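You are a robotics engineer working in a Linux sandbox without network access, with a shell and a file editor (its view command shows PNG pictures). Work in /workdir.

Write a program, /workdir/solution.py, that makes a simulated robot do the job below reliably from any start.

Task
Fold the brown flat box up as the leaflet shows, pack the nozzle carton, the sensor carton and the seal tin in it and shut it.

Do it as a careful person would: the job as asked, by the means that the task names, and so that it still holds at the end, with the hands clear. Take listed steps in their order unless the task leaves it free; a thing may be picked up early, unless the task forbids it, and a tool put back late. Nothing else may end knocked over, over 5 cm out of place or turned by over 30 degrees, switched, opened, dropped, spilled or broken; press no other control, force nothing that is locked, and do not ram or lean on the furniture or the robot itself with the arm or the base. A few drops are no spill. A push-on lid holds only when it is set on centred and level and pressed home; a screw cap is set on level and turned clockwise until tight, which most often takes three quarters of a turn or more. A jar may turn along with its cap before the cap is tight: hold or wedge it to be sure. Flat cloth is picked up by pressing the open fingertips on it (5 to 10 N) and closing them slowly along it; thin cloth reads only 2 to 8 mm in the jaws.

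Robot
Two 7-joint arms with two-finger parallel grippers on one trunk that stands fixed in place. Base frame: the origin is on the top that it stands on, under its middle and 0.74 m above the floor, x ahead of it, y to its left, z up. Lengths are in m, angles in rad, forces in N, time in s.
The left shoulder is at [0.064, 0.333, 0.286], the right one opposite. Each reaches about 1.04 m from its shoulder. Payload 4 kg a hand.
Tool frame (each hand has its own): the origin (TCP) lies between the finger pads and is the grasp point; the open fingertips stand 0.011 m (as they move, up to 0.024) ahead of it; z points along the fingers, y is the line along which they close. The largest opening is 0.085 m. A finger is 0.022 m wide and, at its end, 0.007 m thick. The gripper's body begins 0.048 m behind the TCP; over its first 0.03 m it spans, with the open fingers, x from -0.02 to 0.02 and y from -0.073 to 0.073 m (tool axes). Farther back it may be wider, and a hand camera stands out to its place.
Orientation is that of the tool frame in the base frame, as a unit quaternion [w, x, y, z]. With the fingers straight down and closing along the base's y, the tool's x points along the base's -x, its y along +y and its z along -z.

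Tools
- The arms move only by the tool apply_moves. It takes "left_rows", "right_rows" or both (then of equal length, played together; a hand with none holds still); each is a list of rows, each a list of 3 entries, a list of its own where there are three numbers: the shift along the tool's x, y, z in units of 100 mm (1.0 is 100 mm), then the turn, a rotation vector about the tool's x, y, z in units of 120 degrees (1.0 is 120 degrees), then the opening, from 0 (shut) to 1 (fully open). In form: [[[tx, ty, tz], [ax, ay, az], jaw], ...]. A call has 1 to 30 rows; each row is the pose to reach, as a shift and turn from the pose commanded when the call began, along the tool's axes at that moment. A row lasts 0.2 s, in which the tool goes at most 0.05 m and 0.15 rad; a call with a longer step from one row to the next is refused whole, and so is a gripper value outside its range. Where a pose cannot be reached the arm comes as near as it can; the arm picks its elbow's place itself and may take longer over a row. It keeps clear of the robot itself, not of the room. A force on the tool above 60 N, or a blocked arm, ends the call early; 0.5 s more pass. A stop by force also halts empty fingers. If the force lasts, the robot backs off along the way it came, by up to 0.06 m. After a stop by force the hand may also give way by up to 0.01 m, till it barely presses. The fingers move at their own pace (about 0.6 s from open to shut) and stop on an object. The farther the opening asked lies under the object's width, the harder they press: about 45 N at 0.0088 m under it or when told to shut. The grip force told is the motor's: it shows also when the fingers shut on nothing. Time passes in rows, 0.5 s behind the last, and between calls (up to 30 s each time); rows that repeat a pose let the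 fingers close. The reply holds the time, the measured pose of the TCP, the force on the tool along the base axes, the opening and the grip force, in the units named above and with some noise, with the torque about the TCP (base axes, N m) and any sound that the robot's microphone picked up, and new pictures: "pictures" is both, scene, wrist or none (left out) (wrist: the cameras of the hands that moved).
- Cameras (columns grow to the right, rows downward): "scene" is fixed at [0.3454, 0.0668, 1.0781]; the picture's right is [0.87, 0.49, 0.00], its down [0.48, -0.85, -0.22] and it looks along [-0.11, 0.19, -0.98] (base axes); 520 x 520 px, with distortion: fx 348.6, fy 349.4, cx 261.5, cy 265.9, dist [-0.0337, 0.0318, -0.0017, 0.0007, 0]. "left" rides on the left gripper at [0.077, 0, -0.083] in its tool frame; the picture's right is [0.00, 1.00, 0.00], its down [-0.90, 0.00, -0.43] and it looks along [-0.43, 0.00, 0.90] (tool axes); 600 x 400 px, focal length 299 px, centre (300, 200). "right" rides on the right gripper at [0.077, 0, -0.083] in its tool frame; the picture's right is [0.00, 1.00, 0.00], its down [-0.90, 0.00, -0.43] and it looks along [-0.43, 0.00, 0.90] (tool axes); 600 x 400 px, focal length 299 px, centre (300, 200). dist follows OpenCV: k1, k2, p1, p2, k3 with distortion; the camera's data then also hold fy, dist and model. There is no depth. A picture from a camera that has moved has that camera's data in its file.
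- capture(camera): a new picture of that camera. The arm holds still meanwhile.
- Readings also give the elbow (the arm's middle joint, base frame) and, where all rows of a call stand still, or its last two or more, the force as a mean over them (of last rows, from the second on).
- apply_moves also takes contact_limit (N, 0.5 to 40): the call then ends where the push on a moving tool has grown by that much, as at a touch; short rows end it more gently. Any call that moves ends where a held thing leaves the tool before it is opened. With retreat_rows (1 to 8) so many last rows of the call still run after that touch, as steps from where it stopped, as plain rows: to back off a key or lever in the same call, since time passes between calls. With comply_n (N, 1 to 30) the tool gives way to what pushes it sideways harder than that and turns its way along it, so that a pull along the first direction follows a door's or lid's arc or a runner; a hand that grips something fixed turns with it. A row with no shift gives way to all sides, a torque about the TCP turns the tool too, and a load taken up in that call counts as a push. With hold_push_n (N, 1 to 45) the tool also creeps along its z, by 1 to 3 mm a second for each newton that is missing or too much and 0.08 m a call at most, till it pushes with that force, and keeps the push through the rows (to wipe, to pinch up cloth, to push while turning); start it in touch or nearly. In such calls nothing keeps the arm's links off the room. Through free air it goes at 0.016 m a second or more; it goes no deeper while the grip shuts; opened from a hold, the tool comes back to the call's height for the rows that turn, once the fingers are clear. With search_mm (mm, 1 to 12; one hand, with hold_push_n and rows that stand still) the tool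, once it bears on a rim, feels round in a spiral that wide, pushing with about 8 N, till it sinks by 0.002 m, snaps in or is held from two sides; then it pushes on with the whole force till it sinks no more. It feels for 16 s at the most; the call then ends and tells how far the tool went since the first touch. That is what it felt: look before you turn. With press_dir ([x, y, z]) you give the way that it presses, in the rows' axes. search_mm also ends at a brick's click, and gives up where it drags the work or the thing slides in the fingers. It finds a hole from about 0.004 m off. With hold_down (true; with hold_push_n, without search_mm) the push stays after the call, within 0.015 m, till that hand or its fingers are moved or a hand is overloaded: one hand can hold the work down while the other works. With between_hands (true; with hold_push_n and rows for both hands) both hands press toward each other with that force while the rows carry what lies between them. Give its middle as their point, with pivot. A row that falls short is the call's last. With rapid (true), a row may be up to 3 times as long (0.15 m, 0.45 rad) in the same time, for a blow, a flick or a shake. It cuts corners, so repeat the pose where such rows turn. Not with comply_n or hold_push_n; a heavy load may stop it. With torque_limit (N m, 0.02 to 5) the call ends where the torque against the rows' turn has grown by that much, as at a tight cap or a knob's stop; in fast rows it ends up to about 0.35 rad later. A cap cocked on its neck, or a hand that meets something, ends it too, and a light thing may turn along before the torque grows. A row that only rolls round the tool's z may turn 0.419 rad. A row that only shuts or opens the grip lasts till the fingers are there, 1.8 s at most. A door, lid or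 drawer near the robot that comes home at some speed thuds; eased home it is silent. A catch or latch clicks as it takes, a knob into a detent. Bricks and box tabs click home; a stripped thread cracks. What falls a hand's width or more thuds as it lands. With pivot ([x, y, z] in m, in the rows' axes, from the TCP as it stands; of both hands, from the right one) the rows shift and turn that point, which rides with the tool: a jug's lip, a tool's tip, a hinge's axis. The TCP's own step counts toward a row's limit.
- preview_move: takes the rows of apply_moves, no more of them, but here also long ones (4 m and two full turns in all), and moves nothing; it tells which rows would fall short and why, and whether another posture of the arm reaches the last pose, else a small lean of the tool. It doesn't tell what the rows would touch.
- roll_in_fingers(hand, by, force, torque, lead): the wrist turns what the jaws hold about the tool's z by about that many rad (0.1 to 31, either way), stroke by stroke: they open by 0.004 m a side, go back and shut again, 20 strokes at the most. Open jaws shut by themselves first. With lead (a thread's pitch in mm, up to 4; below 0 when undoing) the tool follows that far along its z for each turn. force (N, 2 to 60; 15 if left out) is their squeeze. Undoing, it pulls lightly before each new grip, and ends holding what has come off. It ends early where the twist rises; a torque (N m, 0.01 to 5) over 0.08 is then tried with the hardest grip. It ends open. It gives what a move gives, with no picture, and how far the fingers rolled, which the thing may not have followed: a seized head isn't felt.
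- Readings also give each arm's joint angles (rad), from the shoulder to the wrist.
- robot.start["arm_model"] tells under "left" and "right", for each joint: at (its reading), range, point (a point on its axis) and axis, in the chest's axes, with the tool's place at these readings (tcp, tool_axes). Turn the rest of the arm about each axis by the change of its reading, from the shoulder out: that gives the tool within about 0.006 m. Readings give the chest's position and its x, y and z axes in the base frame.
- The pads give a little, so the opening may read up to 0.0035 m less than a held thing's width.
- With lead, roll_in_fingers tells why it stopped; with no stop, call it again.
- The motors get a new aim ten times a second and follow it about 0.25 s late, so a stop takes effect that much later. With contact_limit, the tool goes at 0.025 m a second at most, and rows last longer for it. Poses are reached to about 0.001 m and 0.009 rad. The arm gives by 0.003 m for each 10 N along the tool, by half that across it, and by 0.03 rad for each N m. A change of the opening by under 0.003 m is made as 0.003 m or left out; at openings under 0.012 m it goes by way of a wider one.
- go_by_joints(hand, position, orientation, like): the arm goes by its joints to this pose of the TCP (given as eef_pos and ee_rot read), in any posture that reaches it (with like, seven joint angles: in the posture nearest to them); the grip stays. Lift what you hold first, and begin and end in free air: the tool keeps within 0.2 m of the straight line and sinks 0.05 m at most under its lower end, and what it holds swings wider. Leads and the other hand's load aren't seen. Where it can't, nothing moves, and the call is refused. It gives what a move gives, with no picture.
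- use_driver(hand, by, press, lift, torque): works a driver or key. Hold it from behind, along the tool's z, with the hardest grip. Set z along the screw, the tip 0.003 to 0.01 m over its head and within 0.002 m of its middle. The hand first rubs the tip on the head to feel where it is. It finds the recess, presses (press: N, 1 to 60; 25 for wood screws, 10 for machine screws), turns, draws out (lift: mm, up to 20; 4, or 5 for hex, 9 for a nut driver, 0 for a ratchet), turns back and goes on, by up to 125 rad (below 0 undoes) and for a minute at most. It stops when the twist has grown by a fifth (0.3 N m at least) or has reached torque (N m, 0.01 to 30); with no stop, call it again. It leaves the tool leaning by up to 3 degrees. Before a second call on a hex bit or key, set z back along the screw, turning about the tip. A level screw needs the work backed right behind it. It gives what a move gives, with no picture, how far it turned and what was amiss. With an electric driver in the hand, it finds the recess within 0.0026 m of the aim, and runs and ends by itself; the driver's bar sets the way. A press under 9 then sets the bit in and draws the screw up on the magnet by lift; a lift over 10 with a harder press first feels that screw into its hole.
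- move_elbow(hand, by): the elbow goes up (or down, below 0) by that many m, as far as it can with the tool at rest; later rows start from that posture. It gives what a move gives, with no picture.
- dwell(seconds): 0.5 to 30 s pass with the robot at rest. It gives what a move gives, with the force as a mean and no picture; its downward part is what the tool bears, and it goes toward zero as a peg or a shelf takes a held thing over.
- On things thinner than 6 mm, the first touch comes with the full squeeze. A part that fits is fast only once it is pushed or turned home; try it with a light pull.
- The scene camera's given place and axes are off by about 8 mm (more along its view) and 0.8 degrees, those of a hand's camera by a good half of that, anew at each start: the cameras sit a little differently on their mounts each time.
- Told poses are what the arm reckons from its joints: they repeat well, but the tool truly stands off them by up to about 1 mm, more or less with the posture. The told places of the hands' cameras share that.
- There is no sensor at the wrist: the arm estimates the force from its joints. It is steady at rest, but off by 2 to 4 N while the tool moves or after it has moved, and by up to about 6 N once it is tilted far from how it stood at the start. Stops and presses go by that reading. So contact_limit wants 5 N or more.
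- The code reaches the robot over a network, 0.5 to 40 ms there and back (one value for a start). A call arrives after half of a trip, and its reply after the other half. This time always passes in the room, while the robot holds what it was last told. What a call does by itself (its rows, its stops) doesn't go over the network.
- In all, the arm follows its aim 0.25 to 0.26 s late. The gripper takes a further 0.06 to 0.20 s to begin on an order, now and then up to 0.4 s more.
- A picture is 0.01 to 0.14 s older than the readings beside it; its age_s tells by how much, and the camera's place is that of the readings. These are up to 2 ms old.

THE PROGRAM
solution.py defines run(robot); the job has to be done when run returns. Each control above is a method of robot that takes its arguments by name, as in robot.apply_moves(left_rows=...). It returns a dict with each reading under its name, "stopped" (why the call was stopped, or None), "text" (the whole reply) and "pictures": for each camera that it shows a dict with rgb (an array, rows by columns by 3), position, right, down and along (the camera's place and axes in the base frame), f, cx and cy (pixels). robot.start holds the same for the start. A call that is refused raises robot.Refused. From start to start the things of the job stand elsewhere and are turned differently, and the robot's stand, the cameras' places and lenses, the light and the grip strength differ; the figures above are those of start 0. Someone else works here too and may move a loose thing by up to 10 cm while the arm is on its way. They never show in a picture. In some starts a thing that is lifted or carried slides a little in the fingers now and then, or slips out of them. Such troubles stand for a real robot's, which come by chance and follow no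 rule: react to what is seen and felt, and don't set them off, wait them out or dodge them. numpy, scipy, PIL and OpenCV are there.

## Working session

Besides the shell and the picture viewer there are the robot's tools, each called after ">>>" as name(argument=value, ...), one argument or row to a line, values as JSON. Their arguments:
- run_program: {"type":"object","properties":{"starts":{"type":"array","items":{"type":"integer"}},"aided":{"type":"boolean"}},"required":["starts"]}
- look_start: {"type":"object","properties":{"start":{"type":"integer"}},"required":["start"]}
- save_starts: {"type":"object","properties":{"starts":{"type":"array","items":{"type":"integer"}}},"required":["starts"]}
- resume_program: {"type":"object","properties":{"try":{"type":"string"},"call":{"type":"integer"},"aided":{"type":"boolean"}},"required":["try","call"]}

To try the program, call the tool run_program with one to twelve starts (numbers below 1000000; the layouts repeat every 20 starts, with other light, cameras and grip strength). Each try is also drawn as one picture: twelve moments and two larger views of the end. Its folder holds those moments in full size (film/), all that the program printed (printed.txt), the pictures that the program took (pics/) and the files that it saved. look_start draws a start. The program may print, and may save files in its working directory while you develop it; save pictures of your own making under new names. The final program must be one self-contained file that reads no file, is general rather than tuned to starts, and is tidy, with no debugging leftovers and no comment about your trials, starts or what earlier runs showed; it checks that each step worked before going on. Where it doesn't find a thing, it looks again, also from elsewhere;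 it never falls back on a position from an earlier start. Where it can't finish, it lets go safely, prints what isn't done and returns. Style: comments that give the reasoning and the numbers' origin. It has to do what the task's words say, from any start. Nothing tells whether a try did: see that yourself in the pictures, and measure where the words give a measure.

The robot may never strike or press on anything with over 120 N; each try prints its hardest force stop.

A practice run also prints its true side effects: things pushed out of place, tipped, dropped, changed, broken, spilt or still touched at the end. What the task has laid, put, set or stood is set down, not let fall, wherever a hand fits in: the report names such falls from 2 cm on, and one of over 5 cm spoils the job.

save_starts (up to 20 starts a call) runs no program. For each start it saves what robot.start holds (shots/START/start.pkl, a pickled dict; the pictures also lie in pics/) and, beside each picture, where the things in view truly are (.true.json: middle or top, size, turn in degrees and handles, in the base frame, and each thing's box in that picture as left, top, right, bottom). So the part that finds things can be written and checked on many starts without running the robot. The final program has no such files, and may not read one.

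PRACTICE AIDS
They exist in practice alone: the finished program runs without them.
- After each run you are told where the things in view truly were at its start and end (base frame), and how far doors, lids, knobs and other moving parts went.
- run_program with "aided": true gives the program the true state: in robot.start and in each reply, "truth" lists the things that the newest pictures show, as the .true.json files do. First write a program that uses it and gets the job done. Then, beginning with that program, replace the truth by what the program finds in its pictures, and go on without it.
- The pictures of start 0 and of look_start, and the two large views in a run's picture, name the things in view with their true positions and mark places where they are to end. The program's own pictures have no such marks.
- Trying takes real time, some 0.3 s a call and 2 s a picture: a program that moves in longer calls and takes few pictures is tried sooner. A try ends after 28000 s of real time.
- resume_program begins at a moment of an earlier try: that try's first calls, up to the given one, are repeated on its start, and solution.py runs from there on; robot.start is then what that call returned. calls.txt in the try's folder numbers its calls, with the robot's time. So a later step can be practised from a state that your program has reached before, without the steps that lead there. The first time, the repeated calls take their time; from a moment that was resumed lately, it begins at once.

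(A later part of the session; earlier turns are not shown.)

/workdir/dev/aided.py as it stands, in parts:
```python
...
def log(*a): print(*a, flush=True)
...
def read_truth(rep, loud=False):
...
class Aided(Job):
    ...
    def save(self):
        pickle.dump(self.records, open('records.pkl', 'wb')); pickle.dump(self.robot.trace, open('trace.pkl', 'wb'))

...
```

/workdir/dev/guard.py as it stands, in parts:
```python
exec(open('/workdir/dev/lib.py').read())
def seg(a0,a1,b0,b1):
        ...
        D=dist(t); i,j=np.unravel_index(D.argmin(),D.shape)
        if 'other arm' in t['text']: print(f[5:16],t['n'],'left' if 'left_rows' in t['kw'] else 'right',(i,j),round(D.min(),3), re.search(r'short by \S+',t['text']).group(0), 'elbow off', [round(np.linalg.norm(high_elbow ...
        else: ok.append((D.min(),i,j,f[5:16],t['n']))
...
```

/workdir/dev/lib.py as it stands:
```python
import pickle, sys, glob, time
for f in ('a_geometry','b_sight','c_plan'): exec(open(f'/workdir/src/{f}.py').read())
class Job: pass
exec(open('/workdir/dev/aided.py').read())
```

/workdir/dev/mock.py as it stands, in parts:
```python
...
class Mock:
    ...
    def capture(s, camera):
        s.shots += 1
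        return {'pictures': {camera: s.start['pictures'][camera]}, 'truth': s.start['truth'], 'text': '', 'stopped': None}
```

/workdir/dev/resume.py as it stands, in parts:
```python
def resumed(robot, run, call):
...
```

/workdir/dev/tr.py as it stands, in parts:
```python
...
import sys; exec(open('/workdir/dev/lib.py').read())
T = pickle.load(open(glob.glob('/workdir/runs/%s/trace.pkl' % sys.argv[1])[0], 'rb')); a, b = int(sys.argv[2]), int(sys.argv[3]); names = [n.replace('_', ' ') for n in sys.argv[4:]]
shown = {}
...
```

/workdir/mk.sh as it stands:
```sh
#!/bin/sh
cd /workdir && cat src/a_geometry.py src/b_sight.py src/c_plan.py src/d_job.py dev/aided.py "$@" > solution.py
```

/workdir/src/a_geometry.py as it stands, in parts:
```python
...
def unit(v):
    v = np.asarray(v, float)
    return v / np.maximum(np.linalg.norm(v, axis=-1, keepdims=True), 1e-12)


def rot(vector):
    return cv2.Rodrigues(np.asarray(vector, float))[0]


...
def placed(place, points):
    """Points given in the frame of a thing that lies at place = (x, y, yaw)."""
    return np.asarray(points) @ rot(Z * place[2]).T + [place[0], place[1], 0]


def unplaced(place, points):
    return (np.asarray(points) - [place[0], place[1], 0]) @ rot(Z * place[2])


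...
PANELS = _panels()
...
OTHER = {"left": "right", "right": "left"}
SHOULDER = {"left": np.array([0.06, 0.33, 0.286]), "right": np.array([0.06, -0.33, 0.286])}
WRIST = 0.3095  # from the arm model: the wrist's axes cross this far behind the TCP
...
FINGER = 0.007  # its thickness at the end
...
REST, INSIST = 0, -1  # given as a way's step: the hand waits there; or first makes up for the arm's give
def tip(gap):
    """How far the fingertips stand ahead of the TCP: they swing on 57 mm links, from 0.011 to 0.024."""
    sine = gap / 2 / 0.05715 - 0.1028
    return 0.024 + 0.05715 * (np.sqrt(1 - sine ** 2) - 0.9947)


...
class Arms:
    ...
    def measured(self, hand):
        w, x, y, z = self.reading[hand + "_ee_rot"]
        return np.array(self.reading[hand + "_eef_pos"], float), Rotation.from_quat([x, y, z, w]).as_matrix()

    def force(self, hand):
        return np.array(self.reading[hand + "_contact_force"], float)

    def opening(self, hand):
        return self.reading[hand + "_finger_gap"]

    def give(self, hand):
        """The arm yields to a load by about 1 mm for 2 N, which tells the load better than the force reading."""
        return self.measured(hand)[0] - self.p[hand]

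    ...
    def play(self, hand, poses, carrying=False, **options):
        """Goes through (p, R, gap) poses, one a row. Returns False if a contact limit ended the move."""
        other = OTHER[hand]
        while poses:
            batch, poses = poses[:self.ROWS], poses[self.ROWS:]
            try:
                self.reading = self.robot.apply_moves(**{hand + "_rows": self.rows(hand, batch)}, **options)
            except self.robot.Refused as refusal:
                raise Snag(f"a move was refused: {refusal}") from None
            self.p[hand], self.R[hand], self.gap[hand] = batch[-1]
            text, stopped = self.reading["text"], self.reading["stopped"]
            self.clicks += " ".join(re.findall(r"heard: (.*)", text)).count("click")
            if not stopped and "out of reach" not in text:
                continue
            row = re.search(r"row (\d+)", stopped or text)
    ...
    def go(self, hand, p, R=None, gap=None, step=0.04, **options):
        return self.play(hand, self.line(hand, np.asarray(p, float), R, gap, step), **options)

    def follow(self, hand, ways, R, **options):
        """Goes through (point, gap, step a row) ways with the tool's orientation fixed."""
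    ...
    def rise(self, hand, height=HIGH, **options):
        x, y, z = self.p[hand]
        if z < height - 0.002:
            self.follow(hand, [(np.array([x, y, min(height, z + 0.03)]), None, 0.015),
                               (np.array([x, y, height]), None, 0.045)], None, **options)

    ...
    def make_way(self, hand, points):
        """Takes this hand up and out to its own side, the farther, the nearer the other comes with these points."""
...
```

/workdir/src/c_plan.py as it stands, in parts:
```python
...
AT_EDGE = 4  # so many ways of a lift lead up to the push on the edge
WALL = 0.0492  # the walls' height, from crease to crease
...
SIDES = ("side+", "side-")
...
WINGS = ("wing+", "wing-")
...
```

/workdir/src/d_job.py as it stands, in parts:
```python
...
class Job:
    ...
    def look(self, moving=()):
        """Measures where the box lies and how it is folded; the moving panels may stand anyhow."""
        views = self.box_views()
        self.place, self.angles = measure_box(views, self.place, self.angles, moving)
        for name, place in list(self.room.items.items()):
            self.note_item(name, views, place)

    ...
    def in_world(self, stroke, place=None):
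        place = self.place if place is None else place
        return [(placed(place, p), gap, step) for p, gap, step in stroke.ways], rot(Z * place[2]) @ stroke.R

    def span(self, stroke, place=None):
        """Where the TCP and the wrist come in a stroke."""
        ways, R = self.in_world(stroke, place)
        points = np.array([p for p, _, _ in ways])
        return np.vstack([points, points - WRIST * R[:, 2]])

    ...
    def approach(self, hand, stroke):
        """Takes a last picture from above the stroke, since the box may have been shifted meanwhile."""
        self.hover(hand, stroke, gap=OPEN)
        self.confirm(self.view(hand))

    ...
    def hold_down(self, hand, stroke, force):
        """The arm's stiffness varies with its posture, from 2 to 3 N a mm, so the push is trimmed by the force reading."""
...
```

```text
truly, at the start (base frame, m): brown flat box middle [0.178, -0.04, 0.002], turned 150.0 degrees; nozzle carton middle [0.153, 0.32, 0.01], turned 114.0 degrees; brown flat box inside top [0.177, -0.042, 0.003], turned 150.0 degrees; sensor carton middle [0.241, -0.569, 0.01], turned -87.0 degrees; seal tin middle [0.009, 0.16, 0.01], turned -123.0 degrees; leaflet middle [0.482, -0.116, 0.133], turned -90.0 degrees; brown flat box left front ear middle [0.328, -0.003, 0.002], turned to -0.0 degrees (shut 90.0, open 0.0); brown flat box left back ear middle [0.221, -0.187, 0.002], turned to 0.0 degrees (shut 90.0, open 0.0); brown flat box left side middle [0.274, -0.096, 0.002], turned to 0.0 degrees (shut 90.0, open 0.0); brown flat box inner wall middle [0.259, 0.099, 0.002], turned to 0.0 degrees (shut 90.0, open 0.0); brown flat box left lid wing middle [0.159, -0.273, 0.002], turned to 0.0 degrees (shut 90.0, open 0.0); brown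 flat box wall top middle [0.246, 0.076, 0.002], turned to -0.0 degrees (shut 90.0, open 0.0); brown flat box front wall middle [0.232, 0.052, 0.002], turned to -0.0 degrees (shut 90.0, open 0.0)
truly, at the end (base frame, m): brown flat box middle [0.26, 0.175, 0.002], turned 173.0 degrees; nozzle carton middle [0.153, 0.32, 0.01], turned 114.0 degrees; brown flat box inside top [0.259, 0.173, 0.003], turned 173.0 degrees; sensor carton middle [0.241, -0.569, 0.01], turned -87.0 degrees; seal tin middle [0.009, 0.16, 0.01], turned -123.0 degrees; brown flat box wall top middle [0.269, 0.253, 0.051], turned to 80.9 degrees (shut 90.0, open 0.0); brown flat box inner wall middle [0.269, 0.249, 0.027], turned to 98.2 degrees (shut 90.0, open 0.0); brown flat box right side middle [0.174, 0.185, 0.026], turned to 90.8 degrees (shut 90.0, open 0.0); brown flat box front wall middle [0.27, 0.256, 0.026], turned to 89.5 degrees (shut 90.0, open 0.0); brown flat box right back ear middle [0.192, 0.106, 0.026], turned to 93.3 degrees (shut 90.0, open 0.0); brown flat box left side middle [0.345, 0.164, 0.026], turned to 91.4 degrees (shut 90.0, open 0.0); brown flat box left back ear middle [0.308, 0.091, 0.025], turned to 93.1 degrees (shut 90.0, open 0.0); brown flat box back wall middle [0.247, 0.069, 0.002], turned to -0.0 degrees (shut 90.0, open 0.0); end guide middle [0.225, 0.75, 0.009], turned -93.0 degrees; brown flat box right lid wing middle [0.154, -0.024, 0.02], turned to 95.2 degrees (shut 90.0, open 0.0); brown flat box lid middle [0.234, -0.031, 0.002], turned to 0.0 degrees (shut 90.0, open 0.0)
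truly, parts that move: brown flat box left front ear turns from 90 (shut) to 0 (open) degrees: -0 at the start, -77.3 to 162.2 on the way, 89.6 at the end; brown flat box left back ear turns from 90 (shut) to 0 (open) degrees: 0 at the start, -77.2 to 160.8 on the way, 93.1 at the end; brown flat box left side turns from 90 (shut) to 0 (open) degrees: 0 at the start, 0 to 160.5 on the way, 91.4 at the end; brown flat box inner wall turns from 90 (shut) to 0 (open) degrees: 0 at the start, 0 to 108.9 on the way, 98.2 at the end; brown flat box left lid wing turns from 90 (shut) to 0 (open) degrees: 0 at the start, 0 to 158.3 on the way, 92.3 at the end; brown flat box wall top turns from 90 (shut) to 0 (open) degrees: -0 at the start, -0.3 to 93.5 on the way, 80.9 at the end; brown flat box front wall turns from 90 (shut) to 0 (open) degrees: -0 at the start, -0.1 to 90 on the way, 89.5 at the end; brown flat box right front ear turns from 90 (shut) to 0 (open) degrees: -0 at the start, -58.5 to 162.4 on the way, 89.6 at the end
survey t=90 [179. -40. 150.] ['nozzle carton', 'sensor carton', 'seal tin']
#100 side-(r16) s-=83 fe-=-42 be-=-42 
#117 slide[275 100 159] s-=90 
#142 side+(r12)  
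#165 side+(r11)   moved [ 5. -3.  1.]
#188 side+(r10)  
#211 side+(r10)  
#233 side+(r9)  
#265 side+(r4) s+=81 fe+=-31 be+=-27 
#294 bear+(r19) s+=89 be+=94 
#324 fear-(l17) fe-=95 
#356 fear+(l7) fe+=95 
#372 slide[230  25 173]  
  ITEM off nozzle carton [-1. -7. 33.] 2
#401 bear-(r19) be-=94 
#425 front(l6) front=10 
#448 slide[290 150 124]  
#481 front(l9) front=26 
#514 inner(l20) front=90 top=75 inner=104 fe+=90 fe-=90 
#527 seat top=81 inner=98  heard: click, click
#541 slide[305 175 152]  
#567 wing-(r16) w-=14 
#592 wing-(r14) w-=92 
#622 wing+(l6) w+=15  moved [ 5. -1. -0.]
#650 wing+(l8) w+=95 
#678 flap(l6) flap=65 
#692 slide[260 175 173]  
   !! #695 right hand : row 3 (row 3: the arm would meet the other arm; short by 0.006 m and 0.
Looking again: the right hand did not reach its pose.
#700 NOZZ(r-3)  
  ITEM off nozzle carton [10.  7.  0.] 1
   !! #708 right hand : row 1 (row 1: the arm would meet the other arm; short by 0.03 m and 0.0
Looking again: the right hand did not reach its pose.
#714 NOZZ(r4)  
  ITEM off nozzle carton [11.  6.  0.] 1
   !! #722 right hand : row 1 (row 1: the arm would meet the other arm; short by 0.022 m and 0.
Looking again: the right hand did not reach its pose.
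#729 NOZZ(r4)  
   !! #736 right hand : row 1 (row 1: the arm would meet the other arm; short by 0.005 m and 0.
Looking again: the right hand did not reach its pose.
#741 NOZZ(r-4)  
   !! #748 right hand : row 1 (row 1: the arm would meet the other arm; short by 0.006 m and 0.
Looking again: the right hand did not reach its pose.
#753 NOZZ(r-5)  
  ITEM off nozzle carton [9. 6. 9.] 1
   !! #760 right hand : row 2 (row 2: the arm would meet the other arm; short by 0.026 m and 0.
Looking again: the right hand did not reach its pose.
#767 NOZZ(r5)  
GAVE UP 6 tries at the nozzle carton failed [['nozzle carton'], ['sensor carton'], ['seal tin'], ['back'], ['lid']]

start 17: the program ran to its end; ended at 1174 s after 562 calls; force stops 0; side effects: none; picture: runs/063_start17/film.png
truly, at the start (base frame, m): brown flat box middle [0.171, 0.069, 0.002], turned 167.0 degrees; nozzle carton middle [0.308, 0.299, 0.01], turned 36.0 degrees; brown flat box inside top [0.171, 0.068, 0.003], turned 167.0 degrees; sensor carton middle [0.185, -0.435, 0.01], turned -164.0 degrees; seal tin middle [0.243, 0.417, 0.01], turned 5.0 degrees; leaflet middle [0.497, 0.003, 0.133], turned -83.0 degrees; brown flat box left back ear middle [0.255, -0.059, 0.002], turned to 0.0 degrees (shut 90.0, open 0.0); brown flat box left side middle [0.279, 0.044, 0.002], turned to 0.0 degrees (shut 90.0, open 0.0); brown flat box left lid wing middle [0.221, -0.159, 0.002], turned to 0.0 degrees (shut 90.0, open 0.0); brown flat box left front ear middle [0.304, 0.148, 0.002], turned to -0.0 degrees (shut 90.0, open 0.0); brown flat box back wall middle [0.147, -0.034, 0.002], turned to -0.0 degrees (shut 90.0, open 0.0); brown flat box lid middle [0.123, -0.132, 0.002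], turned to 0.0 degrees (shut 90.0, open 0.0); brown flat box front wall middle [0.196, 0.173, 0.002], turned to -0.0 degrees (shut 90.0, open 0.0); brown flat box wall top middle [0.202, 0.2, 0.002], turned to -0.0 degrees (shut 90.0, open 0.0); brown flat box inner wall middle [0.208, 0.227, 0.002], turned to 0.0 degrees (shut 90.0, open 0.0); brown flat box lid flap middle [0.101, -0.226, 0.002], turned to 0.0 degrees (shut 90.0, open 0.0)
truly, at the end (base frame, m): brown flat box middle [0.281, 0.027, 0.002], turned 178.0 degrees; nozzle carton middle [0.308, 0.299, 0.01], turned 36.0 degrees; brown flat box inside top [0.281, 0.025, 0.003], turned 178.0 degrees; sensor carton middle [0.185, -0.435, 0.01], turned -164.0 degrees; seal tin middle [0.243, 0.417, 0.01], turned 5.0 degrees; brown flat box wall top middle [0.284, 0.106, 0.051], turned to 81.3 degrees (shut 90.0, open 0.0); brown flat box left side middle [0.367, 0.024, 0.026], turned to 90.9 degrees (shut 90.0, open 0.0); brown flat box inner wall middle [0.284, 0.102, 0.027], turned to 97.7 degrees (shut 90.0, open 0.0); leaflet middle [0.499, 0.004, 0.133], turned -82.0 degrees; brown flat box front wall middle [0.285, 0.109, 0.026], turned to 89.5 degrees (shut 90.0, open 0.0); brown flat box left back ear middle [0.337, -0.052, 0.026], turned to 92.4 degrees (shut 90.0, open 0.0); brown flat box right side middle [0.195, 0.031, 0.026], turned to 91.2 degrees (shut 90.0, open 0.0); brown flat box right back ear middle [0.22, -0.048, 0.025], turned to 92.3 degrees (shut 90.0, open 0.0); brown flat box back wall middle [0.277, -0.079, 0.002], turned to -0.0 degrees (shut 90.0, open 0.0); brown flat box lid middle [0.273, -0.18, 0.002], turned to 0.0 degrees (shut 90.0, open 0.0); brown flat box left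 lid wing middle [0.374, -0.187, 0.002], turned to 0.3 degrees (shut 90.0, open 0.0)
truly, parts that move: brown flat box left back ear turns from 90 (shut) to 0 (open) degrees: 0 at the start, -67.2 to 159.7 on the way, 92.4 at the end; brown flat box left side turns from 90 (shut) to 0 (open) degrees: 0 at the start, 0 to 159.2 on the way, 90.9 at the end; brown flat box left lid wing turns from 90 (shut) to 0 (open) degrees: 0 at the start, 0 to 0.4 on the way, 0.3 at the end; brown flat box left front ear turns from 90 (shut) to 0 (open) degrees: -0 at the start, -72.9 to 162.3 on the way, 89.6 at the end; brown flat box back wall turns from 90 (shut) to 0 (open) degrees: -0 at the start, -0.2 to 1.7 on the way, -0 at the end; brown flat box lid turns from 90 (shut) to 0 (open) degrees: 0 at the start, -0.2 to 0.3 on the way, 0 at the end; brown flat box front wall turns from 90 (shut) to 0 (open) degrees: -0 at the start, -0.1 to 90.5 on the way, 89.5 at the end; brown flat box wall top turns from 90 (shut) to 0 (open) degrees: -0 at the start, -0.1 to 92.8 on the way, 81.3 at the end
survey t=82 [171.  70. 167.] ['nozzle carton', 'sensor carton', 'seal tin']
#101 side-(r10) s-=83 fe-=-40 be-=-37 
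#118 slide[245 -25 194] s-=90 
#142 side+(r5) s+=4 
#167 side+(r6) s+=83 fe+=-41 be+=-42  moved [ 4. -1.  1.]
#199 fear-(l19) fe-=94 
#222 fear+(l17) s+=87 fe+=93 
#244 bear+(r6) be+=93 
#259 slide[230 -75 194]  
#293 bear-(r19) be-=93 
#314 front(l9) front=23 
#343 inner(l16) front=90 top=74 inner=104 fe+=90 s-=91 fe-=90 
#357 seat top=81 inner=98  heard: click, click
  ITEM off nozzle carton [-1. -2. -9.] 2
#380 flap(r15) flap=66 
  ITEM off nozzle carton [ 1. -1. -9.] 2
#404 wing-(r4)  
#418 slide[260  25 180]  
#448 wing+(l14)  
#470 wing+(l14)  
#493 wing+(l11)  
#515 wing+(l11)   moved [ 4.  1. -0.]
#538 wing+(l11)   moved [ 5.  0. -1.]
#562 wing+(l7)   moved [ 4.  1. -1.]
GAVE UP 6 tries at the wing+ failed [['wing+', 'wing-'], ['nozzle carton'], ['sensor carton'], ['seal tin'], ['back'], ['lid']]

start 10: the program ran to its end; ended at 1421 s after 682 calls; force stops 0; side effects: none; picture: runs/063_start10/film.png
truly, at the start (base frame, m): brown flat box middle [0.235, -0.313, 0.002], turned -15.0 degrees; nozzle carton middle [0.298, -0.59, 0.01], turned -105.0 degrees; brown flat box inside top [0.235, -0.311, 0.003], turned -15.0 degrees; sensor carton middle [0.218, 0.075, 0.01], turned -68.0 degrees; seal tin middle [0.142, -0.544, 0.01], turned 161.0 degrees; brown flat box lid flap middle [0.315, -0.02, 0.002], turned to 0.0 degrees (shut 90.0, open 0.0); brown flat box right lid wing middle [0.388, -0.136, 0.002], turned to 0.0 degrees (shut 90.0, open 0.0); brown flat box lid middle [0.29, -0.113, 0.002], turned to 0.0 degrees (shut 90.0, open 0.0); brown flat box right front ear middle [0.314, -0.446, 0.002], turned to -0.0 degrees (shut 90.0, open 0.0); brown flat box left lid wing middle [0.193, -0.083, 0.002], turned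 to 0.0 degrees (shut 90.0, open 0.0); brown flat box right back ear middle [0.37, -0.24, 0.002], turned to 0.0 degrees (shut 90.0, open 0.0); brown flat box back wall middle [0.263, -0.21, 0.002], turned to -0.0 degrees (shut 90.0, open 0.0); brown flat box right side middle [0.342, -0.342, 0.002], turned to 0.0 degrees (shut 90.0, open 0.0); brown flat box wall top middle [0.199, -0.442, 0.002], turned to -0.0 degrees (shut 90.0, open 0.0); brown flat box front wall middle [0.207, -0.415, 0.002], turned to -0.0 degrees (shut 90.0, open 0.0); brown flat box inner wall middle [0.192, -0.468, 0.002], turned to 0.0 degrees (shut 90.0, open 0.0)
truly, at the end (base frame, m): brown flat box middle [0.27, -0.026, 0.002], turned 1.0 degrees; nozzle carton middle [0.242, -0.036, 0.013], turned -180.0 degrees; brown flat box inside top [0.27, -0.024, 0.003], turned 1.0 degrees; sensor carton middle [0.26, 0.021, 0.013], turned -179.0 degrees; seal tin middle [0.311, -0.034, 0.013], turned 15.0 degrees; brown flat box lid middle [0.27, -0.019, 0.052], turned to 91.8 degrees (shut 90.0, open 0.0); brown flat box right back ear middle [0.329, 0.053, 0.026], turned to 89.4 degrees (shut 90.0, open 0.0); brown flat box right lid wing middle [0.351, -0.021, 0.033], turned to 93.8 degrees (shut 90.0, open 0.0); brown flat box back wall middle [0.269, 0.057, 0.026], turned to 87.4 degrees (shut 90.0, open 0.0); brown flat box right side middle [0.357, -0.025, 0.026], turned to 89.2 degrees (shut 90.0, open 0.0); brown flat box left back ear middle [0.211, 0.051, 0.026], turned to 90.8 degrees (shut 90.0, open 0.0); brown flat box wall top middle [0.271, -0.104, 0.051], turned to 81.3 degrees (shut 90.0, open 0.0); brown flat box lid flap middle [0.271, -0.096, 0.032], turned to 87.8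 degrees (shut 90.0, open 0.0); brown flat box right front ear middle [0.329, -0.103, 0.026], turned to 89.6 degrees (shut 90.0, open 0.0); brown flat box left lid wing middle [0.189, -0.023, 0.033], turned to 93.1 degrees (shut 90.0, open 0.0); brown flat box inner wall middle [0.271, -0.1, 0.027], turned to 97.7 degrees (shut 90.0, open 0.0)
truly, parts that move: brown flat box lid flap turns from 90 (shut) to 0 (open) degrees: 0 at the start, -0.1 to 115.8 on the way, 87.8 at the end; brown flat box right lid wing turns from 90 (shut) to 0 (open) degrees: 0 at the start, 0 to 160.4 on the way, 93.8 at the end; brown flat box lid turns from 90 (shut) to 0 (open) degrees: 0 at the start, -0.6 to 91.8 on the way, 91.8 at the end; brown flat box right front ear turns from 90 (shut) to 0 (open) degrees: -0 at the start, -78.1 to 162.1 on the way, 89.6 at the end; brown flat box left lid wing turns from 90 (shut) to 0 (open) degrees: 0 at the start, 0 to 159.1 on the way, 93.1 at the end; brown flat box right back ear turns from 90 (shut) to 0 (open) degrees: 0 at the start, -78.1 to 144.9 on the way, 89.4 at the end; brown flat box back wall turns from 90 (shut) to 0 (open) degrees: -0 at the start, -1 to 90.5 on the way, 87.4 at the end; brown flat box right side turns from 90 (shut) to 0 (open) degrees: 0 at the start, 0 to 160.8 on the way, 89.2 at the end
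survey t=76 [ 236. -313.  345.] ['nozzle carton', 'sensor carton', 'seal tin']
  ITEM off sensor carton [ 2. -4. -1.] 1
Looking again: the sensor carton is not in the fingers.
#71 SENS(r20)  
#103 slide[260   0 345]   moved [-1. 18. -4.]
#131 side+(r13) s+=83 fe+=-43 be+=-43 
#148 slide[290   0 367] s+=90 
#173 side-(r15) s-=3 
#196 side-(r8) s-=83 fe-=-42 be-=-44  moved [ 5. -2.  1.]
#220 fear+(r19) fe+=95 
#246 bear+(l19) s+=78 be+=83  moved [ 15. -19.  -6.]
#269 bear-(l19) s-=88 be-=94 
#288 fear-(r14) s-=83 fe-=93 
#305 upright s+=90 
#323 upright s-=90 
#341 slide[260 -25 360]  
#360 front(r9) front=22 
#381 inner(r16) front=90 top=74 inner=105 fe+=90 fe-=90 
#390 seat top=81 inner=98  heard: click, click
#411 flap(l16) flap=64 
#439 wing-(r14)  
#461 wing-(r14)  
#487 wing+(l13)  
#518 wing+(l13) w+=94 
#545 wing-(r11) w-=93 
  ITEM off nozzle carton [-0. -4.  0.] 1
Looking again: stopped in row 5 (right hand): the held thing left the tool.
#560 NOZZ(r15)  
  ITEM off nozzle carton [-1. -4.  0.] 1
#596 NOZZ(r15)  
#616 SENS(r6)  
#640 SEAL(r15)  
#659 back(l14) back=23 flap=54 
#682 lid(l10) back=87 lid=92 flap=88 be+=89 
DONE t=1420
```

```bash
cd /workdir && cat > dev/lifts.py <<'EOF'
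exec(open('/workdir/dev/lib.py').read())
rows = []
for f in sorted(sum((glob.glob('runs/%s/trace.pkl' % a) for a in sys.argv[1:]), [])):
    T = pickle.load(open(f, 'rb'))
    for i, t in enumerate(T):
        name = t['tag']
        if t['k'] != 'apply_moves' or name not in SIDES + WINGS + ('flap',): continue
        h = 'left' if 'left_rows' in t['kw'] else 'right'
        if t[h + '_finger_gap'] > 0.004: continue
        m = np.array(t[h + '_eef_pos']); pl = t['place']; w, x, y, z = t[h + '_ee_rot']; R = Rotation.from_quat([x, y, z, w]).as_matrix()
        tp = m + R[:, 2] * tip(0)
        if tp[2] > 0.008 or t['cmd'][0][h][2] < 0.2: continue
        c = T[i + 1]['cmd'][0][h]; Rc = T[i + 1]['cmd'][1][h]
        out = rot(Z * pl[2]) @ PANELS[name].outward; al = np.cross(Z, out)
        after = next((u['truth'][1][name] for u in T[i:] if u['tag'] == 'look' and u['truth'] and name in u['truth'][1]), np.nan)
        nx = T[i + 1]; m2 = np.array(nx[h + '_eef_pos']) if h + '_eef_pos' in nx else m
        arm = (m - WRIST * R[:, 2] - SHOULDER[h]) * [1, 1, 0]
        F = np.array(t[h + '_contact_force'])
        tilt = np.degrees(np.arcsin(R[:, 2] @ out))
        rows.append((after, '%s %3d %-5s %s cam%+.0f lean%+3.0f tilt%+.1f give(%4.1f %4.1f %4.1f) F(%3.0f %3.0f %3.0f) tipz %.1f armdir %4.0f reach %.2f edge %.0f -> %.0f' % (f[14:16].strip('/'), t['n'], name, h[0], R[:, 0] @ out, np.degrees(np.arcsin(R[:, 2] @ al)), tilt,
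              (m - c) @ out * 1e3, (m - c) @ al * 1e3, (m - c)[2] * 1e3, F @ out, F @ al, F[2], (tp[2] - FINGER * abs(R[2, 1])) * 1e3, np.degrees(np.arccos(unit(arm) @ out)), np.linalg.norm(arm), 0, after)))
for a, s in sorted(rows, key=lambda r: r[0] > 40): print(s.replace(' edge 0', ''))
EOF
python3 dev/lifts.py '063_*'
```

```text
10 160 side- r cam+1 lean +0 tilt+0.6 give( 6.3  0.9  3.6) F( 16  -1  14) tipz 0.1 armdir  116 reach 0.30 -> 3
10 424 wing- r cam+1 lean-10 tilt+0.7 give( 9.0 -1.6  3.2) F( 12  -0   7) tipz -0.3 armdir   98 reach 0.45 -> 0
10 447 wing- r cam+1 lean -0 tilt+0.8 give( 8.9  0.2  3.8) F( 13   2   7) tipz 0.3 armdir   98 reach 0.50 -> 1
10 470 wing+ l cam+1 lean-10 tilt+1.3 give( 9.3  1.3  2.9) F( 12   1   4) tipz -0.5 armdir   17 reach 0.35 -> 0
11 658 wing- r cam+1 lean-10 tilt+0.7 give( 9.0 -0.6  3.2) F( 13   1   5) tipz -0.3 armdir   68 reach 0.43 -> 1
11 698 wing- r cam+1 lean-11 tilt+0.9 give( 9.4 -0.8  3.1) F( 13   1   7) tipz -0.4 armdir   68 reach 0.42 -> 4
12 390 wing+ r cam+1 lean -0 tilt+0.9 give( 8.7 -1.8  3.5) F( 14  -0  12) tipz -0.0 armdir  117 reach 0.42 -> 0
12 411 wing+ r cam+1 lean -0 tilt+0.7 give( 8.4 -0.1  3.6) F( 14   0  10) tipz 0.1 armdir  122 reach 0.37 -> 18
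17 128 side+ r cam+1 lean+10 tilt+0.5 give( 6.6  1.3  2.8) F( 17  -2  13) tipz -0.6 armdir  114 reach 0.27 -> 4
17 391 wing- r cam+1 lean+20 tilt+0.9 give( 5.8 -2.2  2.5) F( 13   2   6) tipz -1.1 armdir   21 reach 0.38 -> 0
17 432 wing+ l cam+1 lean+10 tilt+0.7 give( 9.6  0.9  2.7) F( 12   0   8) tipz -0.8 armdir   99 reach 0.45 -> 0
17 455 wing+ l cam+1 lean +0 tilt+0.7 give( 9.9  1.3  3.4) F( 12  -1   9) tipz -0.1 armdir   98 reach 0.51 -> 0
17 478 wing+ l cam+1 lean+20 tilt+0.8 give( 8.9  0.9  2.6) F( 11   2   9) tipz -0.9 armdir  101 reach 0.42 -> 0
17 500 wing+ l cam+1 lean+20 tilt+0.7 give( 7.7 -0.2  2.5) F( 10   1   8) tipz -1.0 armdir  102 reach 0.39 -> 0
17 523 wing+ l cam+1 lean+10 tilt+0.8 give( 9.0 -0.4  2.9) F( 13   2   8) tipz -0.6 armdir  101 reach 0.47 -> 0
17 546 wing+ l cam+1 lean+10 tilt+0.9 give( 9.1  0.4  2.8) F( 13   2  10) tipz -0.6 armdir  103 reach 0.45 -> 0
3 394 wing+ l cam+1 lean+10 tilt+0.9 give( 9.1  0.9  2.9) F( 12   1   7) tipz -0.6 armdir   99 reach 0.45 -> 0
3 416 wing+ l cam+1 lean +0 tilt+0.8 give( 9.7  1.9  3.6) F( 13   1   9) tipz 0.1 armdir   98 reach 0.50 -> 0
3 438 wing+ l cam+1 lean+20 tilt+0.7 give( 8.8  0.1  2.6) F( 12  -3   8) tipz -0.9 armdir  101 reach 0.42 -> 2
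5 170 side+ r cam+1 lean-10 tilt+1.1 give( 9.4 -1.4  2.8) F( 13   1   6) tipz -0.7 armdir   76 reach 0.43 -> 0
5 600 wing+ r cam+1 lean -0 tilt+0.8 give( 8.9 -0.4  3.7) F( 14   5  11) tipz 0.2 armdir   96 reach 0.44 -> 0
5 619 wing+ r cam+1 lean -0 tilt+0.6 give( 8.1  0.7  3.3) F( 13   3   8) tipz -0.2 armdir   97 reach 0.43 -> 0
5 661 wing+ r cam+1 lean-10 tilt+0.6 give( 7.8 -0.1  3.0) F( 13   4   8) tipz -0.5 armdir   91 reach 0.40 -> 1
6 112 side+ l cam+1 lean+20 tilt+0.9 give( 8.5  0.5  3.2) F( 10  -0   4) tipz -0.3 armdir   72 reach 0.39 -> 0
6 132 side+ l cam+1 lean+20 tilt+0.8 give( 7.1  0.5  3.2) F( 10  -1   4) tipz -0.3 armdir   75 reach 0.42 -> 0
6 154 side+ l cam+1 lean+10 tilt+0.6 give( 8.3  0.9  3.3) F( 12   1   5) tipz -0.2 armdir   77 reach 0.44 -> 0
6 175 side+ l cam+1 lean+21 tilt+0.8 give( 8.7  0.6  3.1) F( 10  -1   5) tipz -0.4 armdir   77 reach 0.41 -> 0
6 201 side+ l cam-1 lean+20 tilt+0.9 give( 8.6  0.8  3.0) F( 12  -1   4) tipz -0.5 armdir   77 reach 0.38 -> 0
6 228 side+ l cam+1 lean+20 tilt+0.7 give( 9.1 -0.0  3.1) F( 11  -1   5) tipz -0.4 armdir   79 reach 0.44 -> 0
7 487 wing+ l cam+1 lean +0 tilt+0.8 give( 9.7  0.3  4.2) F( 14   2   9) tipz 0.7 armdir   76 reach 0.50 -> 0
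7 508 wing+ l cam+1 lean+10 tilt+1.1 give(10.0  1.4  3.7) F( 14  -1   4) tipz 0.2 armdir   75 reach 0.44 -> 3
8 128 side+ r cam+1 lean-20 tilt+0.9 give( 7.9 -0.7  2.7) F( 10   1   2) tipz -0.8 armdir   76 reach 0.38 -> 0
8 150 side+ r cam+1 lean-10 tilt+0.6 give( 6.6 -0.4  2.9) F( 11   2   4) tipz -0.6 armdir   78 reach 0.43 -> 0
8 173 side+ r cam+1 lean-21 tilt+1.0 give( 8.8  0.6  2.7) F( 11   3   4) tipz -0.8 armdir   79 reach 0.40 -> 0
8 197 side+ r cam+1 lean-10 tilt+1.0 give( 7.3 -1.6  3.0) F( 12   3   3) tipz -0.5 armdir   79 reach 0.36 -> 0
8 219 side+ r cam+1 lean-20 tilt+1.0 give( 7.5  0.7  2.6) F( 11   3   3) tipz -0.9 armdir   79 reach 0.34 -> 1
8 551 wing- r cam+1 lean +0 tilt+0.5 give( 9.1  0.1  3.5) F( 16  -2   6) tipz -0.0 armdir   71 reach 0.33 -> 14
8 603 wing+ l cam+1 lean -0 tilt+0.7 give( 7.0 -0.6  3.6) F( 15   0  16) tipz 0.1 armdir  127 reach 0.27 -> 15
10 115 side+ r cam+1 lean +0 tilt+1.2 give( 9.7  0.5  3.8) F( 14  -2   8) tipz 0.3 armdir   34 reach 0.33 -> 83
10 180 side- r cam+1 lean +0 tilt+0.5 give( 6.5  1.9  3.6) F( 14  -1  13) tipz 0.1 armdir  117 reach 0.29 -> 83
10 399 flap  l cam+1 lean+10 tilt+0.9 give( 8.3 -0.7  2.7) F( 24  -0  10) tipz -0.7 armdir   94 reach 0.29 -> 64
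10 500 wing+ l cam+1 lean-20 tilt+0.9 give( 8.8  2.5  2.6) F( 13   1   2) tipz -0.9 armdir    8 reach 0.34 -> 94
10 529 wing- r cam+1 lean-20 tilt+0.8 give( 8.7 -1.1  2.9) F( 12  -1   7) tipz -0.6 armdir  101 reach 0.42 -> 93
11 118 side+ l cam+1 lean -0 tilt+0.8 give( 7.1 -1.0  0.8) F( 10  -1   0) tipz -2.7 armdir   48 reach 0.30 -> 81
11 248 side- r cam+1 lean -0 tilt+1.2 give( 9.2 -1.8  3.8) F( 13  -1   2) tipz 0.3 armdir   28 reach 0.52 -> 83
11 577 flap  l cam+1 lean+10 tilt+1.0 give( 6.8 -0.4 -0.3) F( 18  -1  -0) tipz -3.7 armdir  101 reach 0.29 -> 63
11 607 flap  l cam+1 lean+10 tilt-0.1 give( 0.9  0.7 -0.1) F( -1   0  -1) tipz -3.5 armdir  101 reach 0.31 -> 63
11 629 wing+ l cam+1 lean-20 tilt+0.8 give( 7.8  2.3  1.0) F( 10   0  -0) tipz -2.6 armdir   13 reach 0.34 -> 92
11 734 wing- r cam+1 lean -0 tilt+0.8 give( 9.2 -0.3  3.8) F( 12  -2   7) tipz 0.3 armdir   84 reach 0.50 -> 96
12  74 side- r cam+1 lean-10 tilt+0.8 give( 7.9  0.4  2.9) F( 18  -1   6) tipz -0.5 armdir   61 reach 0.27 -> 83
12 134 side+ l cam+1 lean+20 tilt+0.7 give( 7.1 -0.8  2.6) F( 18  -5   9) tipz -0.9 armdir  122 reach 0.30 -> 81
12 362 wing- l cam+1 lean -1 tilt+1.0 give( 8.8 -1.9  3.6) F( 14   2   5) tipz 0.0 armdir   43 reach 0.39 -> 95
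12 456 flap  r cam+1 lean +0 tilt+1.1 give( 9.4  0.7  3.7) F( 18   4  12) tipz 0.2 armdir  129 reach 0.37 -> 63
17  77 side- r cam+1 lean+20 tilt+1.0 give( 8.7 -0.1  2.5) F( 14  -2   3) tipz -1.0 armdir   60 reach 0.31 -> 83
17 150 side+ r cam+1 lean -0 tilt+0.6 give( 6.2  1.0  3.4) F( 18  -0  14) tipz -0.1 armdir  116 reach 0.27 -> 83
17 367 flap  r cam+1 lean +0 tilt+0.9 give( 9.1  0.5  3.3) F( 16  -2   8) tipz -0.2 armdir   66 reach 0.31 -> 66
3  75 side- r cam+1 lean +0 tilt+0.9 give( 8.5  1.1  3.4) F( 16  -2   5) tipz -0.1 armdir   65 reach 0.34 -> 83
3 124 side+ l cam+1 lean -0 tilt+0.6 give( 7.3 -0.9  3.5) F( 17   3  15) tipz -0.0 armdir  120 reach 0.28 -> 83
3 370 flap  r cam+1 lean-10 tilt+0.7 give( 7.7  1.4  3.0) F( 22   2   8) tipz -0.4 armdir   95 reach 0.29 -> 64
3 460 wing+ l cam+1 lean+10 tilt+0.8 give( 9.1 -0.2  3.0) F( 11  -0   8) tipz -0.4 armdir  100 reach 0.47 -> 94
3 509 wing- r cam+1 lean +0 tilt+0.9 give( 8.3  0.4  3.5) F( 18  -1   6) tipz -0.0 armdir   56 reach 0.31 -> 95
4  87 side- l cam+1 lean -0 tilt+1.0 give( 8.8 -0.7  3.7) F( 13   3   8) tipz 0.2 armdir   49 reach 0.31 -> 83
4 132 side+ r cam+1 lean-10 tilt+0.8 give( 9.1 -0.7  3.0) F( 12  -1   4) tipz -0.5 armdir   67 reach 0.45 -> 83
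5 111 side- l cam+1 lean -1 tilt+1.2 give( 9.1 -0.3  3.7) F( 16   1   7) tipz 0.1 armdir   51 reach 0.31 -> 83
5 193 side+ r cam+1 lean-20 tilt+1.1 give( 8.6 -0.3  2.6) F( 11   4   4) tipz -0.9 armdir   76 reach 0.40 -> 83
5 509 flap  r cam+1 lean-20 tilt+0.9 give( 7.7  1.7  2.4) F( 23  -2  12) tipz -1.2 armdir   71 reach 0.29 -> 64
5 553 wing- l cam+1 lean-10 tilt+1.0 give( 9.3 -0.8  2.7) F( 16   3   8) tipz -0.8 armdir   73 reach 0.30 -> 94
5 685 wing+ r cam+1 lean-10 tilt+0.9 give( 7.9 -0.1  2.8) F( 12   2   8) tipz -0.7 armdir   92 reach 0.37 -> 94
6  70 side- l cam+1 lean -0 tilt+1.2 give( 8.0 -0.5  4.0) F( 14   1   5) tipz 0.5 armdir   40 reach 0.31 -> 83
7  70 side- r cam+1 lean-10 tilt+0.9 give( 7.0  0.1  3.1) F( 17  -1   9) tipz -0.3 armdir   58 reach 0.28 -> 83
7 179 side+ l cam+1 lean+20 tilt+0.6 give( 6.2 -0.8  2.9) F( 18   0  10) tipz -0.6 armdir  101 reach 0.27 -> 81
7 445 flap  r cam+1 lean-20 tilt+0.9 give( 7.9 -0.8  2.5) F( 22   4  12) tipz -1.0 armdir  120 reach 0.28 -> 62
7 530 wing+ l cam+1 lean+20 tilt+0.9 give(10.2 -0.0  3.2) F( 12   1   4) tipz -0.3 armdir   74 reach 0.41 -> 94
7 578 wing- r cam+1 lean +0 tilt+0.9 give( 8.8 -0.3  3.6) F( 17  -3  11) tipz 0.1 armdir   63 reach 0.28 -> 94
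8  82 side- r cam+1 lean +0 tilt+0.8 give( 8.6  0.3  3.8) F( 17  -2   6) tipz 0.3 armdir   73 reach 0.32 -> 83
8 248 side+ r cam-1 lean-20 tilt+1.2 give( 8.9  0.4  2.4) F( 12   3   4) tipz -1.1 armdir   79 reach 0.30 -> 81
8 575 wing- r cam+1 lean+10 tilt+1.0 give( 8.3 -0.9  3.0) F( 14  -3   4) tipz -0.5 armdir   70 reach 0.30 -> 92
8 663 flap  l cam+1 lean+20 tilt+1.2 give( 8.4 -1.5  3.2) F( 10   1   3) tipz -0.3 armdir   28 reach 0.39 -> 65
```

```bash
cd /workdir && cat > dev/t24.py <<'EOF'
def run(robot):
    job = resumed(robot, '063_start6', 103); arms = job.arms
    job.look(); name = 'side+'; L = WALL
    plan = job.plan(name, job.place, list(job.room.items)); hand = plan.hand
    arms.make_way(hand, job.span(plan.hold)); job.hold_down(OTHER[hand], plan.hold, 28); job.approach(hand, plan.stroke)
    ways, R = job.in_world(plan.stroke); out = rot(Z * job.place[2]) @ PANELS[name].outward
    log(hand, 'lean', np.degrees(np.arccos(-R[2, 2])).round())
    arms.follow(hand, ways[:2], R)
    edge = ways[2][0] - out * 0.008 + Z * 0.0035; e0 = edge.copy()
    def st(): return '(%.1f %.1f|%.0f %.0f|h%.0f)' % (arms.give(hand) @ out * 1e3, arms.give(hand)[2] * 1e3, (arms.force(hand) - F0) @ out, (arms.force(hand) - F0)[2], arms.force(OTHER[hand]) @ out)
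    def pic():
        rep = job.robot.capture(camera='scene'); t = read_truth(rep)
        if name not in t[1]: t = read_truth(job.robot.capture(camera=hand))
        return t[1].get(name, np.nan)
    for bite, press, step in [(10, 3.5, 5.5), (10, 3.5, 1.5), (10, 3.5, 15), (10, 8, 5.5), (14, 3.5, 5.5), (14, 1, 5.5), (7, 3.5, 5.5), (18, 3.5, 5.5), (14, 8, 15), (10, 1, 15)]:
        b, p, s = bite / 1e3, press / 1e3, step / 1e3
        arms.go(hand, edge + out * 0.008 + Z * 0.008, step=0.01); F0 = arms.force(hand)
        arms.follow(hand, [(edge + out * 0.004 - Z * p, 0, 0.005), (edge - out * b - Z * p, 0, 0.004)], R); a = st()
        now = (arms.measured(hand)[0] - edge) @ out
        arms.go(hand, edge - out * b + Z * 0.007, step=s); c = st(); ang = pic()
        log(bite, press, step, a, 'edge %.1f' % (now * 1e3), c, 'angle %.1f' % ang)
        arms.go(hand, edge + out * 0.008 + Z * 0.012, step=0.008)
        arms.follow(hand, [(edge + out * 0.008 + Z * 0.02, 0, 0.01), (edge - out * 0.012 + Z * 0.02, 0, 0.01), (edge - out * 0.012 + Z * 0.001, 0, 0.005), (edge - out * 0.012 + Z * 0.001, 0, REST), (edge - out * 0.012 + Z * 0.01, 0, 0.01)], R)
        t = read_truth(job.robot.capture(camera='scene'))
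        if t[0] is not None: edge = e0 + out * ((placed(t[0], X * 0.1357) - placed(job.place, X * 0.1357)) @ out); log('     flat %.1f, box %.1f' % (t[1].get(name, np.nan), (edge - e0) @ out * 1e3))
    job.save()
EOF
./mk.sh dev/resume.py dev/t24.py; sed -n 100,106p runs/063_start6/calls.txt
```

```text
100 201.7 s apply_moves
101 201.7 s capture
102 203.8 s apply_moves
103 203.8 s capture
104 206.3 s apply_moves
105 206.4 s capture
106 210.2 s apply_moves
```

>>> resume_program(
  try="063_start6",
  call=102,
  aided=true,
)

```text
start 6: the program ran to its end; ended at 367 s after 104 calls; force stops 0; side effects: kit box is still touched; picture: runs/064_start6/film.png
truly, at the start (base frame, m): brown flat box middle [0.155, 0.162, 0.002], turned 179.0 degrees; nozzle carton middle [0.273, 0.38, 0.01], turned 118.0 degrees; brown flat box inside top [0.155, 0.16, 0.003], turned 179.0 degrees; sensor carton middle [0.027, -0.197, 0.01], turned 17.0 degrees; seal tin middle [0.191, 0.504, 0.01], turned -48.0 degrees; leaflet middle [0.476, 0.032, 0.133], turned -89.0 degrees; brown flat box left back ear middle [0.265, 0.055, 0.002], turned to 0.0 degrees (shut 90.0, open 0.0); brown flat box left lid wing middle [0.253, -0.05, 0.002], turned to 0.0 degrees (shut 90.0, open 0.0); brown flat box left side middle [0.266, 0.16, 0.002], turned to 0.0 degrees (shut 90.0, open 0.0); brown flat box back wall middle [0.154, 0.056, 0.002], turned to -0.0 degrees (shut 90.0, open 0.0); brown flat box lid middle [0.152, -0.045, 0.002], turned to 0.0 degrees (shut 90.0, open 0.0); brown flat box left front ear middle [0.268, 0.268, 0.002], turned to -0.0 degrees (shut 90.0, open 0.0); brown flat box lid flap middle [0.151, -0.142, 0.002], turned to 0.0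 degrees (shut 90.0, open 0.0); brown flat box right lid wing middle [0.051, -0.047, 0.002], turned to 0.0 degrees (shut 90.0, open 0.0); brown flat box front wall middle [0.157, 0.268, 0.002], turned to -0.0 degrees (shut 90.0, open 0.0); brown flat box right back ear middle [0.043, 0.058, 0.002], turned to 0.0 degrees (shut 90.0, open 0.0)
truly, at the end (base frame, m): brown flat box middle [0.282, -0.167, 0.002], turned -162.0 degrees; nozzle carton middle [0.273, 0.38, 0.01], turned 118.0 degrees; brown flat box inside top [0.282, -0.169, 0.003], turned -162.0 degrees; sensor carton middle [0.027, -0.197, 0.01], turned 17.0 degrees; seal tin middle [0.191, 0.504, 0.01], turned -48.0 degrees; brown flat box right front ear middle [0.143, -0.099, 0.002], turned to 0.2 degrees (shut 90.0, open 0.0); brown flat box right side middle [0.176, -0.202, 0.002], turned to 0.0 degrees (shut 90.0, open 0.0); brown flat box left side middle [0.364, -0.141, 0.026], turned to 90.0 degrees (shut 90.0, open 0.0); brown flat box front wall middle [0.249, -0.066, 0.002], turned to 0.4 degrees (shut 90.0, open 0.0); brown flat box wall top middle [0.24, -0.04, 0.002], turned to -0.0 degrees (shut 90.0, open 0.0); brown flat box left front ear middle [0.352, -0.04, 0.026], turned to -42.7 degrees (shut 90.0, open 0.0); brown flat box inner wall middle [0.232, -0.014, 0.002], turned to -0.0 degrees (shut 90.0, open 0.0); brown flat box back wall middle [0.315, -0.268, 0.002], turned to 0.0 degrees (shut 90.0, open 0.0); brown flat box left back ear middle [0.412, -0.228, 0.026], turned to -42.9 degrees (shut 90.0, open 0.0); brown flat box right back ear middle [0.209, -0.302, 0.002], turned to 0.2 degrees (shut 90.0, open 0.0); brown flat box lid middle [0.346, -0.364, 0.002], turned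 to -0.0 degrees (shut 90.0, open 0.0)
truly, parts that move: brown flat box left back ear turns from 90 (shut) to 0 (open) degrees: 0 at the start, -78.2 to 0.1 on the way, -42.9 at the end; brown flat box left lid wing turns from 90 (shut) to 0 (open) degrees: 0 at the start, 0 to 0 on the way, 0 at the end; brown flat box left side turns from 90 (shut) to 0 (open) degrees: 0 at the start, 0 to 160.8 on the way, 90 at the end; brown flat box back wall turns from 90 (shut) to 0 (open) degrees: -0 at the start, -0.1 to 0.3 on the way, 0 at the end; brown flat box lid turns from 90 (shut) to 0 (open) degrees: 0 at the start, -0.3 to 0 on the way, -0 at the end; brown flat box left front ear turns from 90 (shut) to 0 (open) degrees: -0 at the start, -78.3 to -0 on the way, -42.7 at the end; brown flat box lid flap turns from 90 (shut) to 0 (open) degrees: 0 at the start, 0 to 0 on the way, 0 at the end; brown flat box right lid wing turns from 90 (shut) to 0 (open) degrees: 0 at the start, 0 to 0 on the way, 0 at the end
#108   
left lean 20.0
10 3.5 5.5 (9.2 3.2|10 5|h3) edge -0.8 (5.5 -0.7|6 -1|h0) angle 7.5
     flat 0.0, box -2.4
10 3.5 1.5 (8.6 3.1|10 5|h0) edge -1.4 (6.7 0.3|9 -2|h-1) angle 9.2
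     flat 0.0, box -3.1
10 3.5 15 (8.2 2.9|10 6|h-1) edge -1.8 (7.0 0.1|10 -2|h-2) angle 9.0
     flat 0.0, box -3.3
10 8 5.5 (8.3 7.4|10 11|h-2) edge -1.7 (6.6 0.2|8 -2|h-2) angle 9.1
     flat 0.0, box -3.6
14 3.5 5.5 (11.5 3.1|12 2|h-2) edge -2.5 (9.1 1.0|11 -3|h-3) angle 9.5
     flat 0.0, box -5.2
14 1 5.5 (10.6 1.8|14 -0|h-4) edge -3.4 (9.9 1.0|12 -2|h-5) angle 9.4
     flat 0.0, box -6.0
7 3.5 5.5 (5.1 2.9|6 4|h-4) edge -1.9 (4.4 -0.7|6 -1|h-4) angle 6.6
     flat 0.0, box -5.6
18 3.5 5.5 (14.9 3.2|17 3|h-4) edge -3.1 (9.6 -0.0|12 -2|h-5) angle 8.2
     flat 0.0, box -9.5
14 8 15 (11.1 7.4|10 10|h-5) edge -2.9 (8.6 0.4|9 -4|h-3) angle 8.7
     flat 0.0, box -10.0
10 1 15 (6.5 0.9|9 0|h-6) edge -3.5 (5.7 0.1|8 -2|h-6) angle 8.9
     flat 0.0, box -10.0
```

```bash
cd /workdir && cat > /tmp/r.py <<'EOF'
exec(open('/workdir/dev/lib.py').read())
for run, n, name in (('063_start17', 432, 'wing+'), ('063_start6', 112, 'side+')):
    T = pickle.load(open('runs/%s/trace.pkl' % run, 'rb'))
    for t in T:
        if t['n'] in (n, n + 1):
            h = 'left' if 'left_rows' in t['kw'] else 'right'; p0, R0 = t['cmd'][0][h], t['cmd'][1][h]
            P = [unplaced(t['place'], p0 + R0 @ np.array(r[0]) * 0.1 + R0[:, 2] * tip(0)) * 1000 for r in t['kw'][h + '_rows']]
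            print(t['n'], t['time'], ' '.join('%.0f,%.0f' % (p[0], p[2]) for p in P[-22 if t['n'] == n else 0:]))
            print(t['text'].split('\n')[0][:200], t['truth'][1].get(name) if t['truth'] else None)
EOF
python3 /tmp/r.py; grep -n "right side" runs/063_start6/*.txt | head -3; ls runs/063_start6
```

```text
432 880.1 142,259 142,221 142,184 142,146 142,109 142,71 142,56 142,40 142,25 142,9 142,5 142,2 142,-2 139,-2 135,-2 131,-2 128,-2 124,-2
time: 880.1 None
433 886.6 126,-2 126,1 126,4 125,9 124,13 129,13 135,13 141,13 141,7 141,0 136,0 131,0 126,0 126,4 125,9 124,14 122,19 120,23 117,27 114,31 118,28 123,25 128,22 132,18 137,15 142,12 142,4 135,4 132,9 130,14
time: 886.6 None
112 227.3 155,260 155,222 155,185 155,147 155,110 155,72 155,57 155,41 155,26 155,10 155,7 155,3 155,-1 151,-1 147,-1 144,-1 140,-1 137,-1
time: 227.3 None
113 233.9 137,-1 137,3 136,7 136,10 135,13 134,18 140,17 146,16 152,14 152,8 152,1 148,1 144,1 141,1 137,1 136,7 136,10 135,13 135,16 134,18 133,21 132,24 131,27 130,30 128,32 126,34 124,36 121,38 127,35 132,31
time: 233.9 None
calls.txt
film
film.png
pics
printed.txt
records.pkl
solution.py
trace.pkl
```

```bash
cd /workdir && cat > dev/t25.py <<'EOF'
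def run(robot):
    job = resumed(robot, '063_start6', 103); arms = job.arms
    job.look(); name = 'side+'; L = WALL
    plan = job.plan(name, job.place, list(job.room.items)); hand = plan.hand
    arms.make_way(hand, job.span(plan.hold)); job.hold_down(OTHER[hand], plan.hold, 28); job.approach(hand, plan.stroke)
    out = rot(Z * job.place[2]) @ PANELS[name].outward
    def st(): return '(%.1f %.1f|%.0f %.0f z%.1f g%.1f)' % (arms.give(hand) @ out * 1e3, arms.give(hand)[2] * 1e3, (arms.force(hand)) @ out, (arms.force(hand))[2], (arms.measured(hand)[0] + arms.measured(hand)[1][:, 2] * tip(0))[2] * 1e3, arms.opening(hand) * 1e3)
    def pic():
        t = read_truth(job.robot.capture(camera='scene'))
        if name not in t[1]: t = read_truth(job.robot.capture(camera=hand))
        return t[1].get(name, np.nan)
    for n, pre in ((1, 0), (1, 0), (2, 0), (1, 1), (2, 1), (3, 1), (3, 0)):
        ways, R = job.in_world(plan.stroke); edge = ways[2][0] - out * 0.008 + Z * 0.0035
        if pre: arms.follow(hand, ways[:2], R)
        arms.follow(hand, ways[:AT_EDGE], R); a = st()
        shift = out * (1.2 * (arms.give(hand) @ out) - 0.01)
        arms.follow(hand, [(p + shift, g, s) for p, g, s in ways[AT_EDGE - 1:AT_EDGE + n]], R)
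        log(n, pre, a, st(), pic())
        arms.go(hand, edge + out * 0.008 + Z * 0.012, step=0.008); left = pic()
        arms.follow(hand, [(edge + out * 0.008 + Z * 0.02, 0, 0.01), (edge - out * 0.012 + Z * 0.02, 0, 0.01), (edge - out * 0.012 + Z * 0.001, 0, 0.005), (edge - out * 0.012 + Z * 0.001, 0, REST), (edge - out * 0.012 + Z * 0.01, 0, 0.01)], R)
        arms.rise(hand); job.approach(hand, plan.stroke); log('    left', left, pic())
    job.save()
EOF
./mk.sh dev/resume.py dev/t25.py
```

```text
(no output)
```

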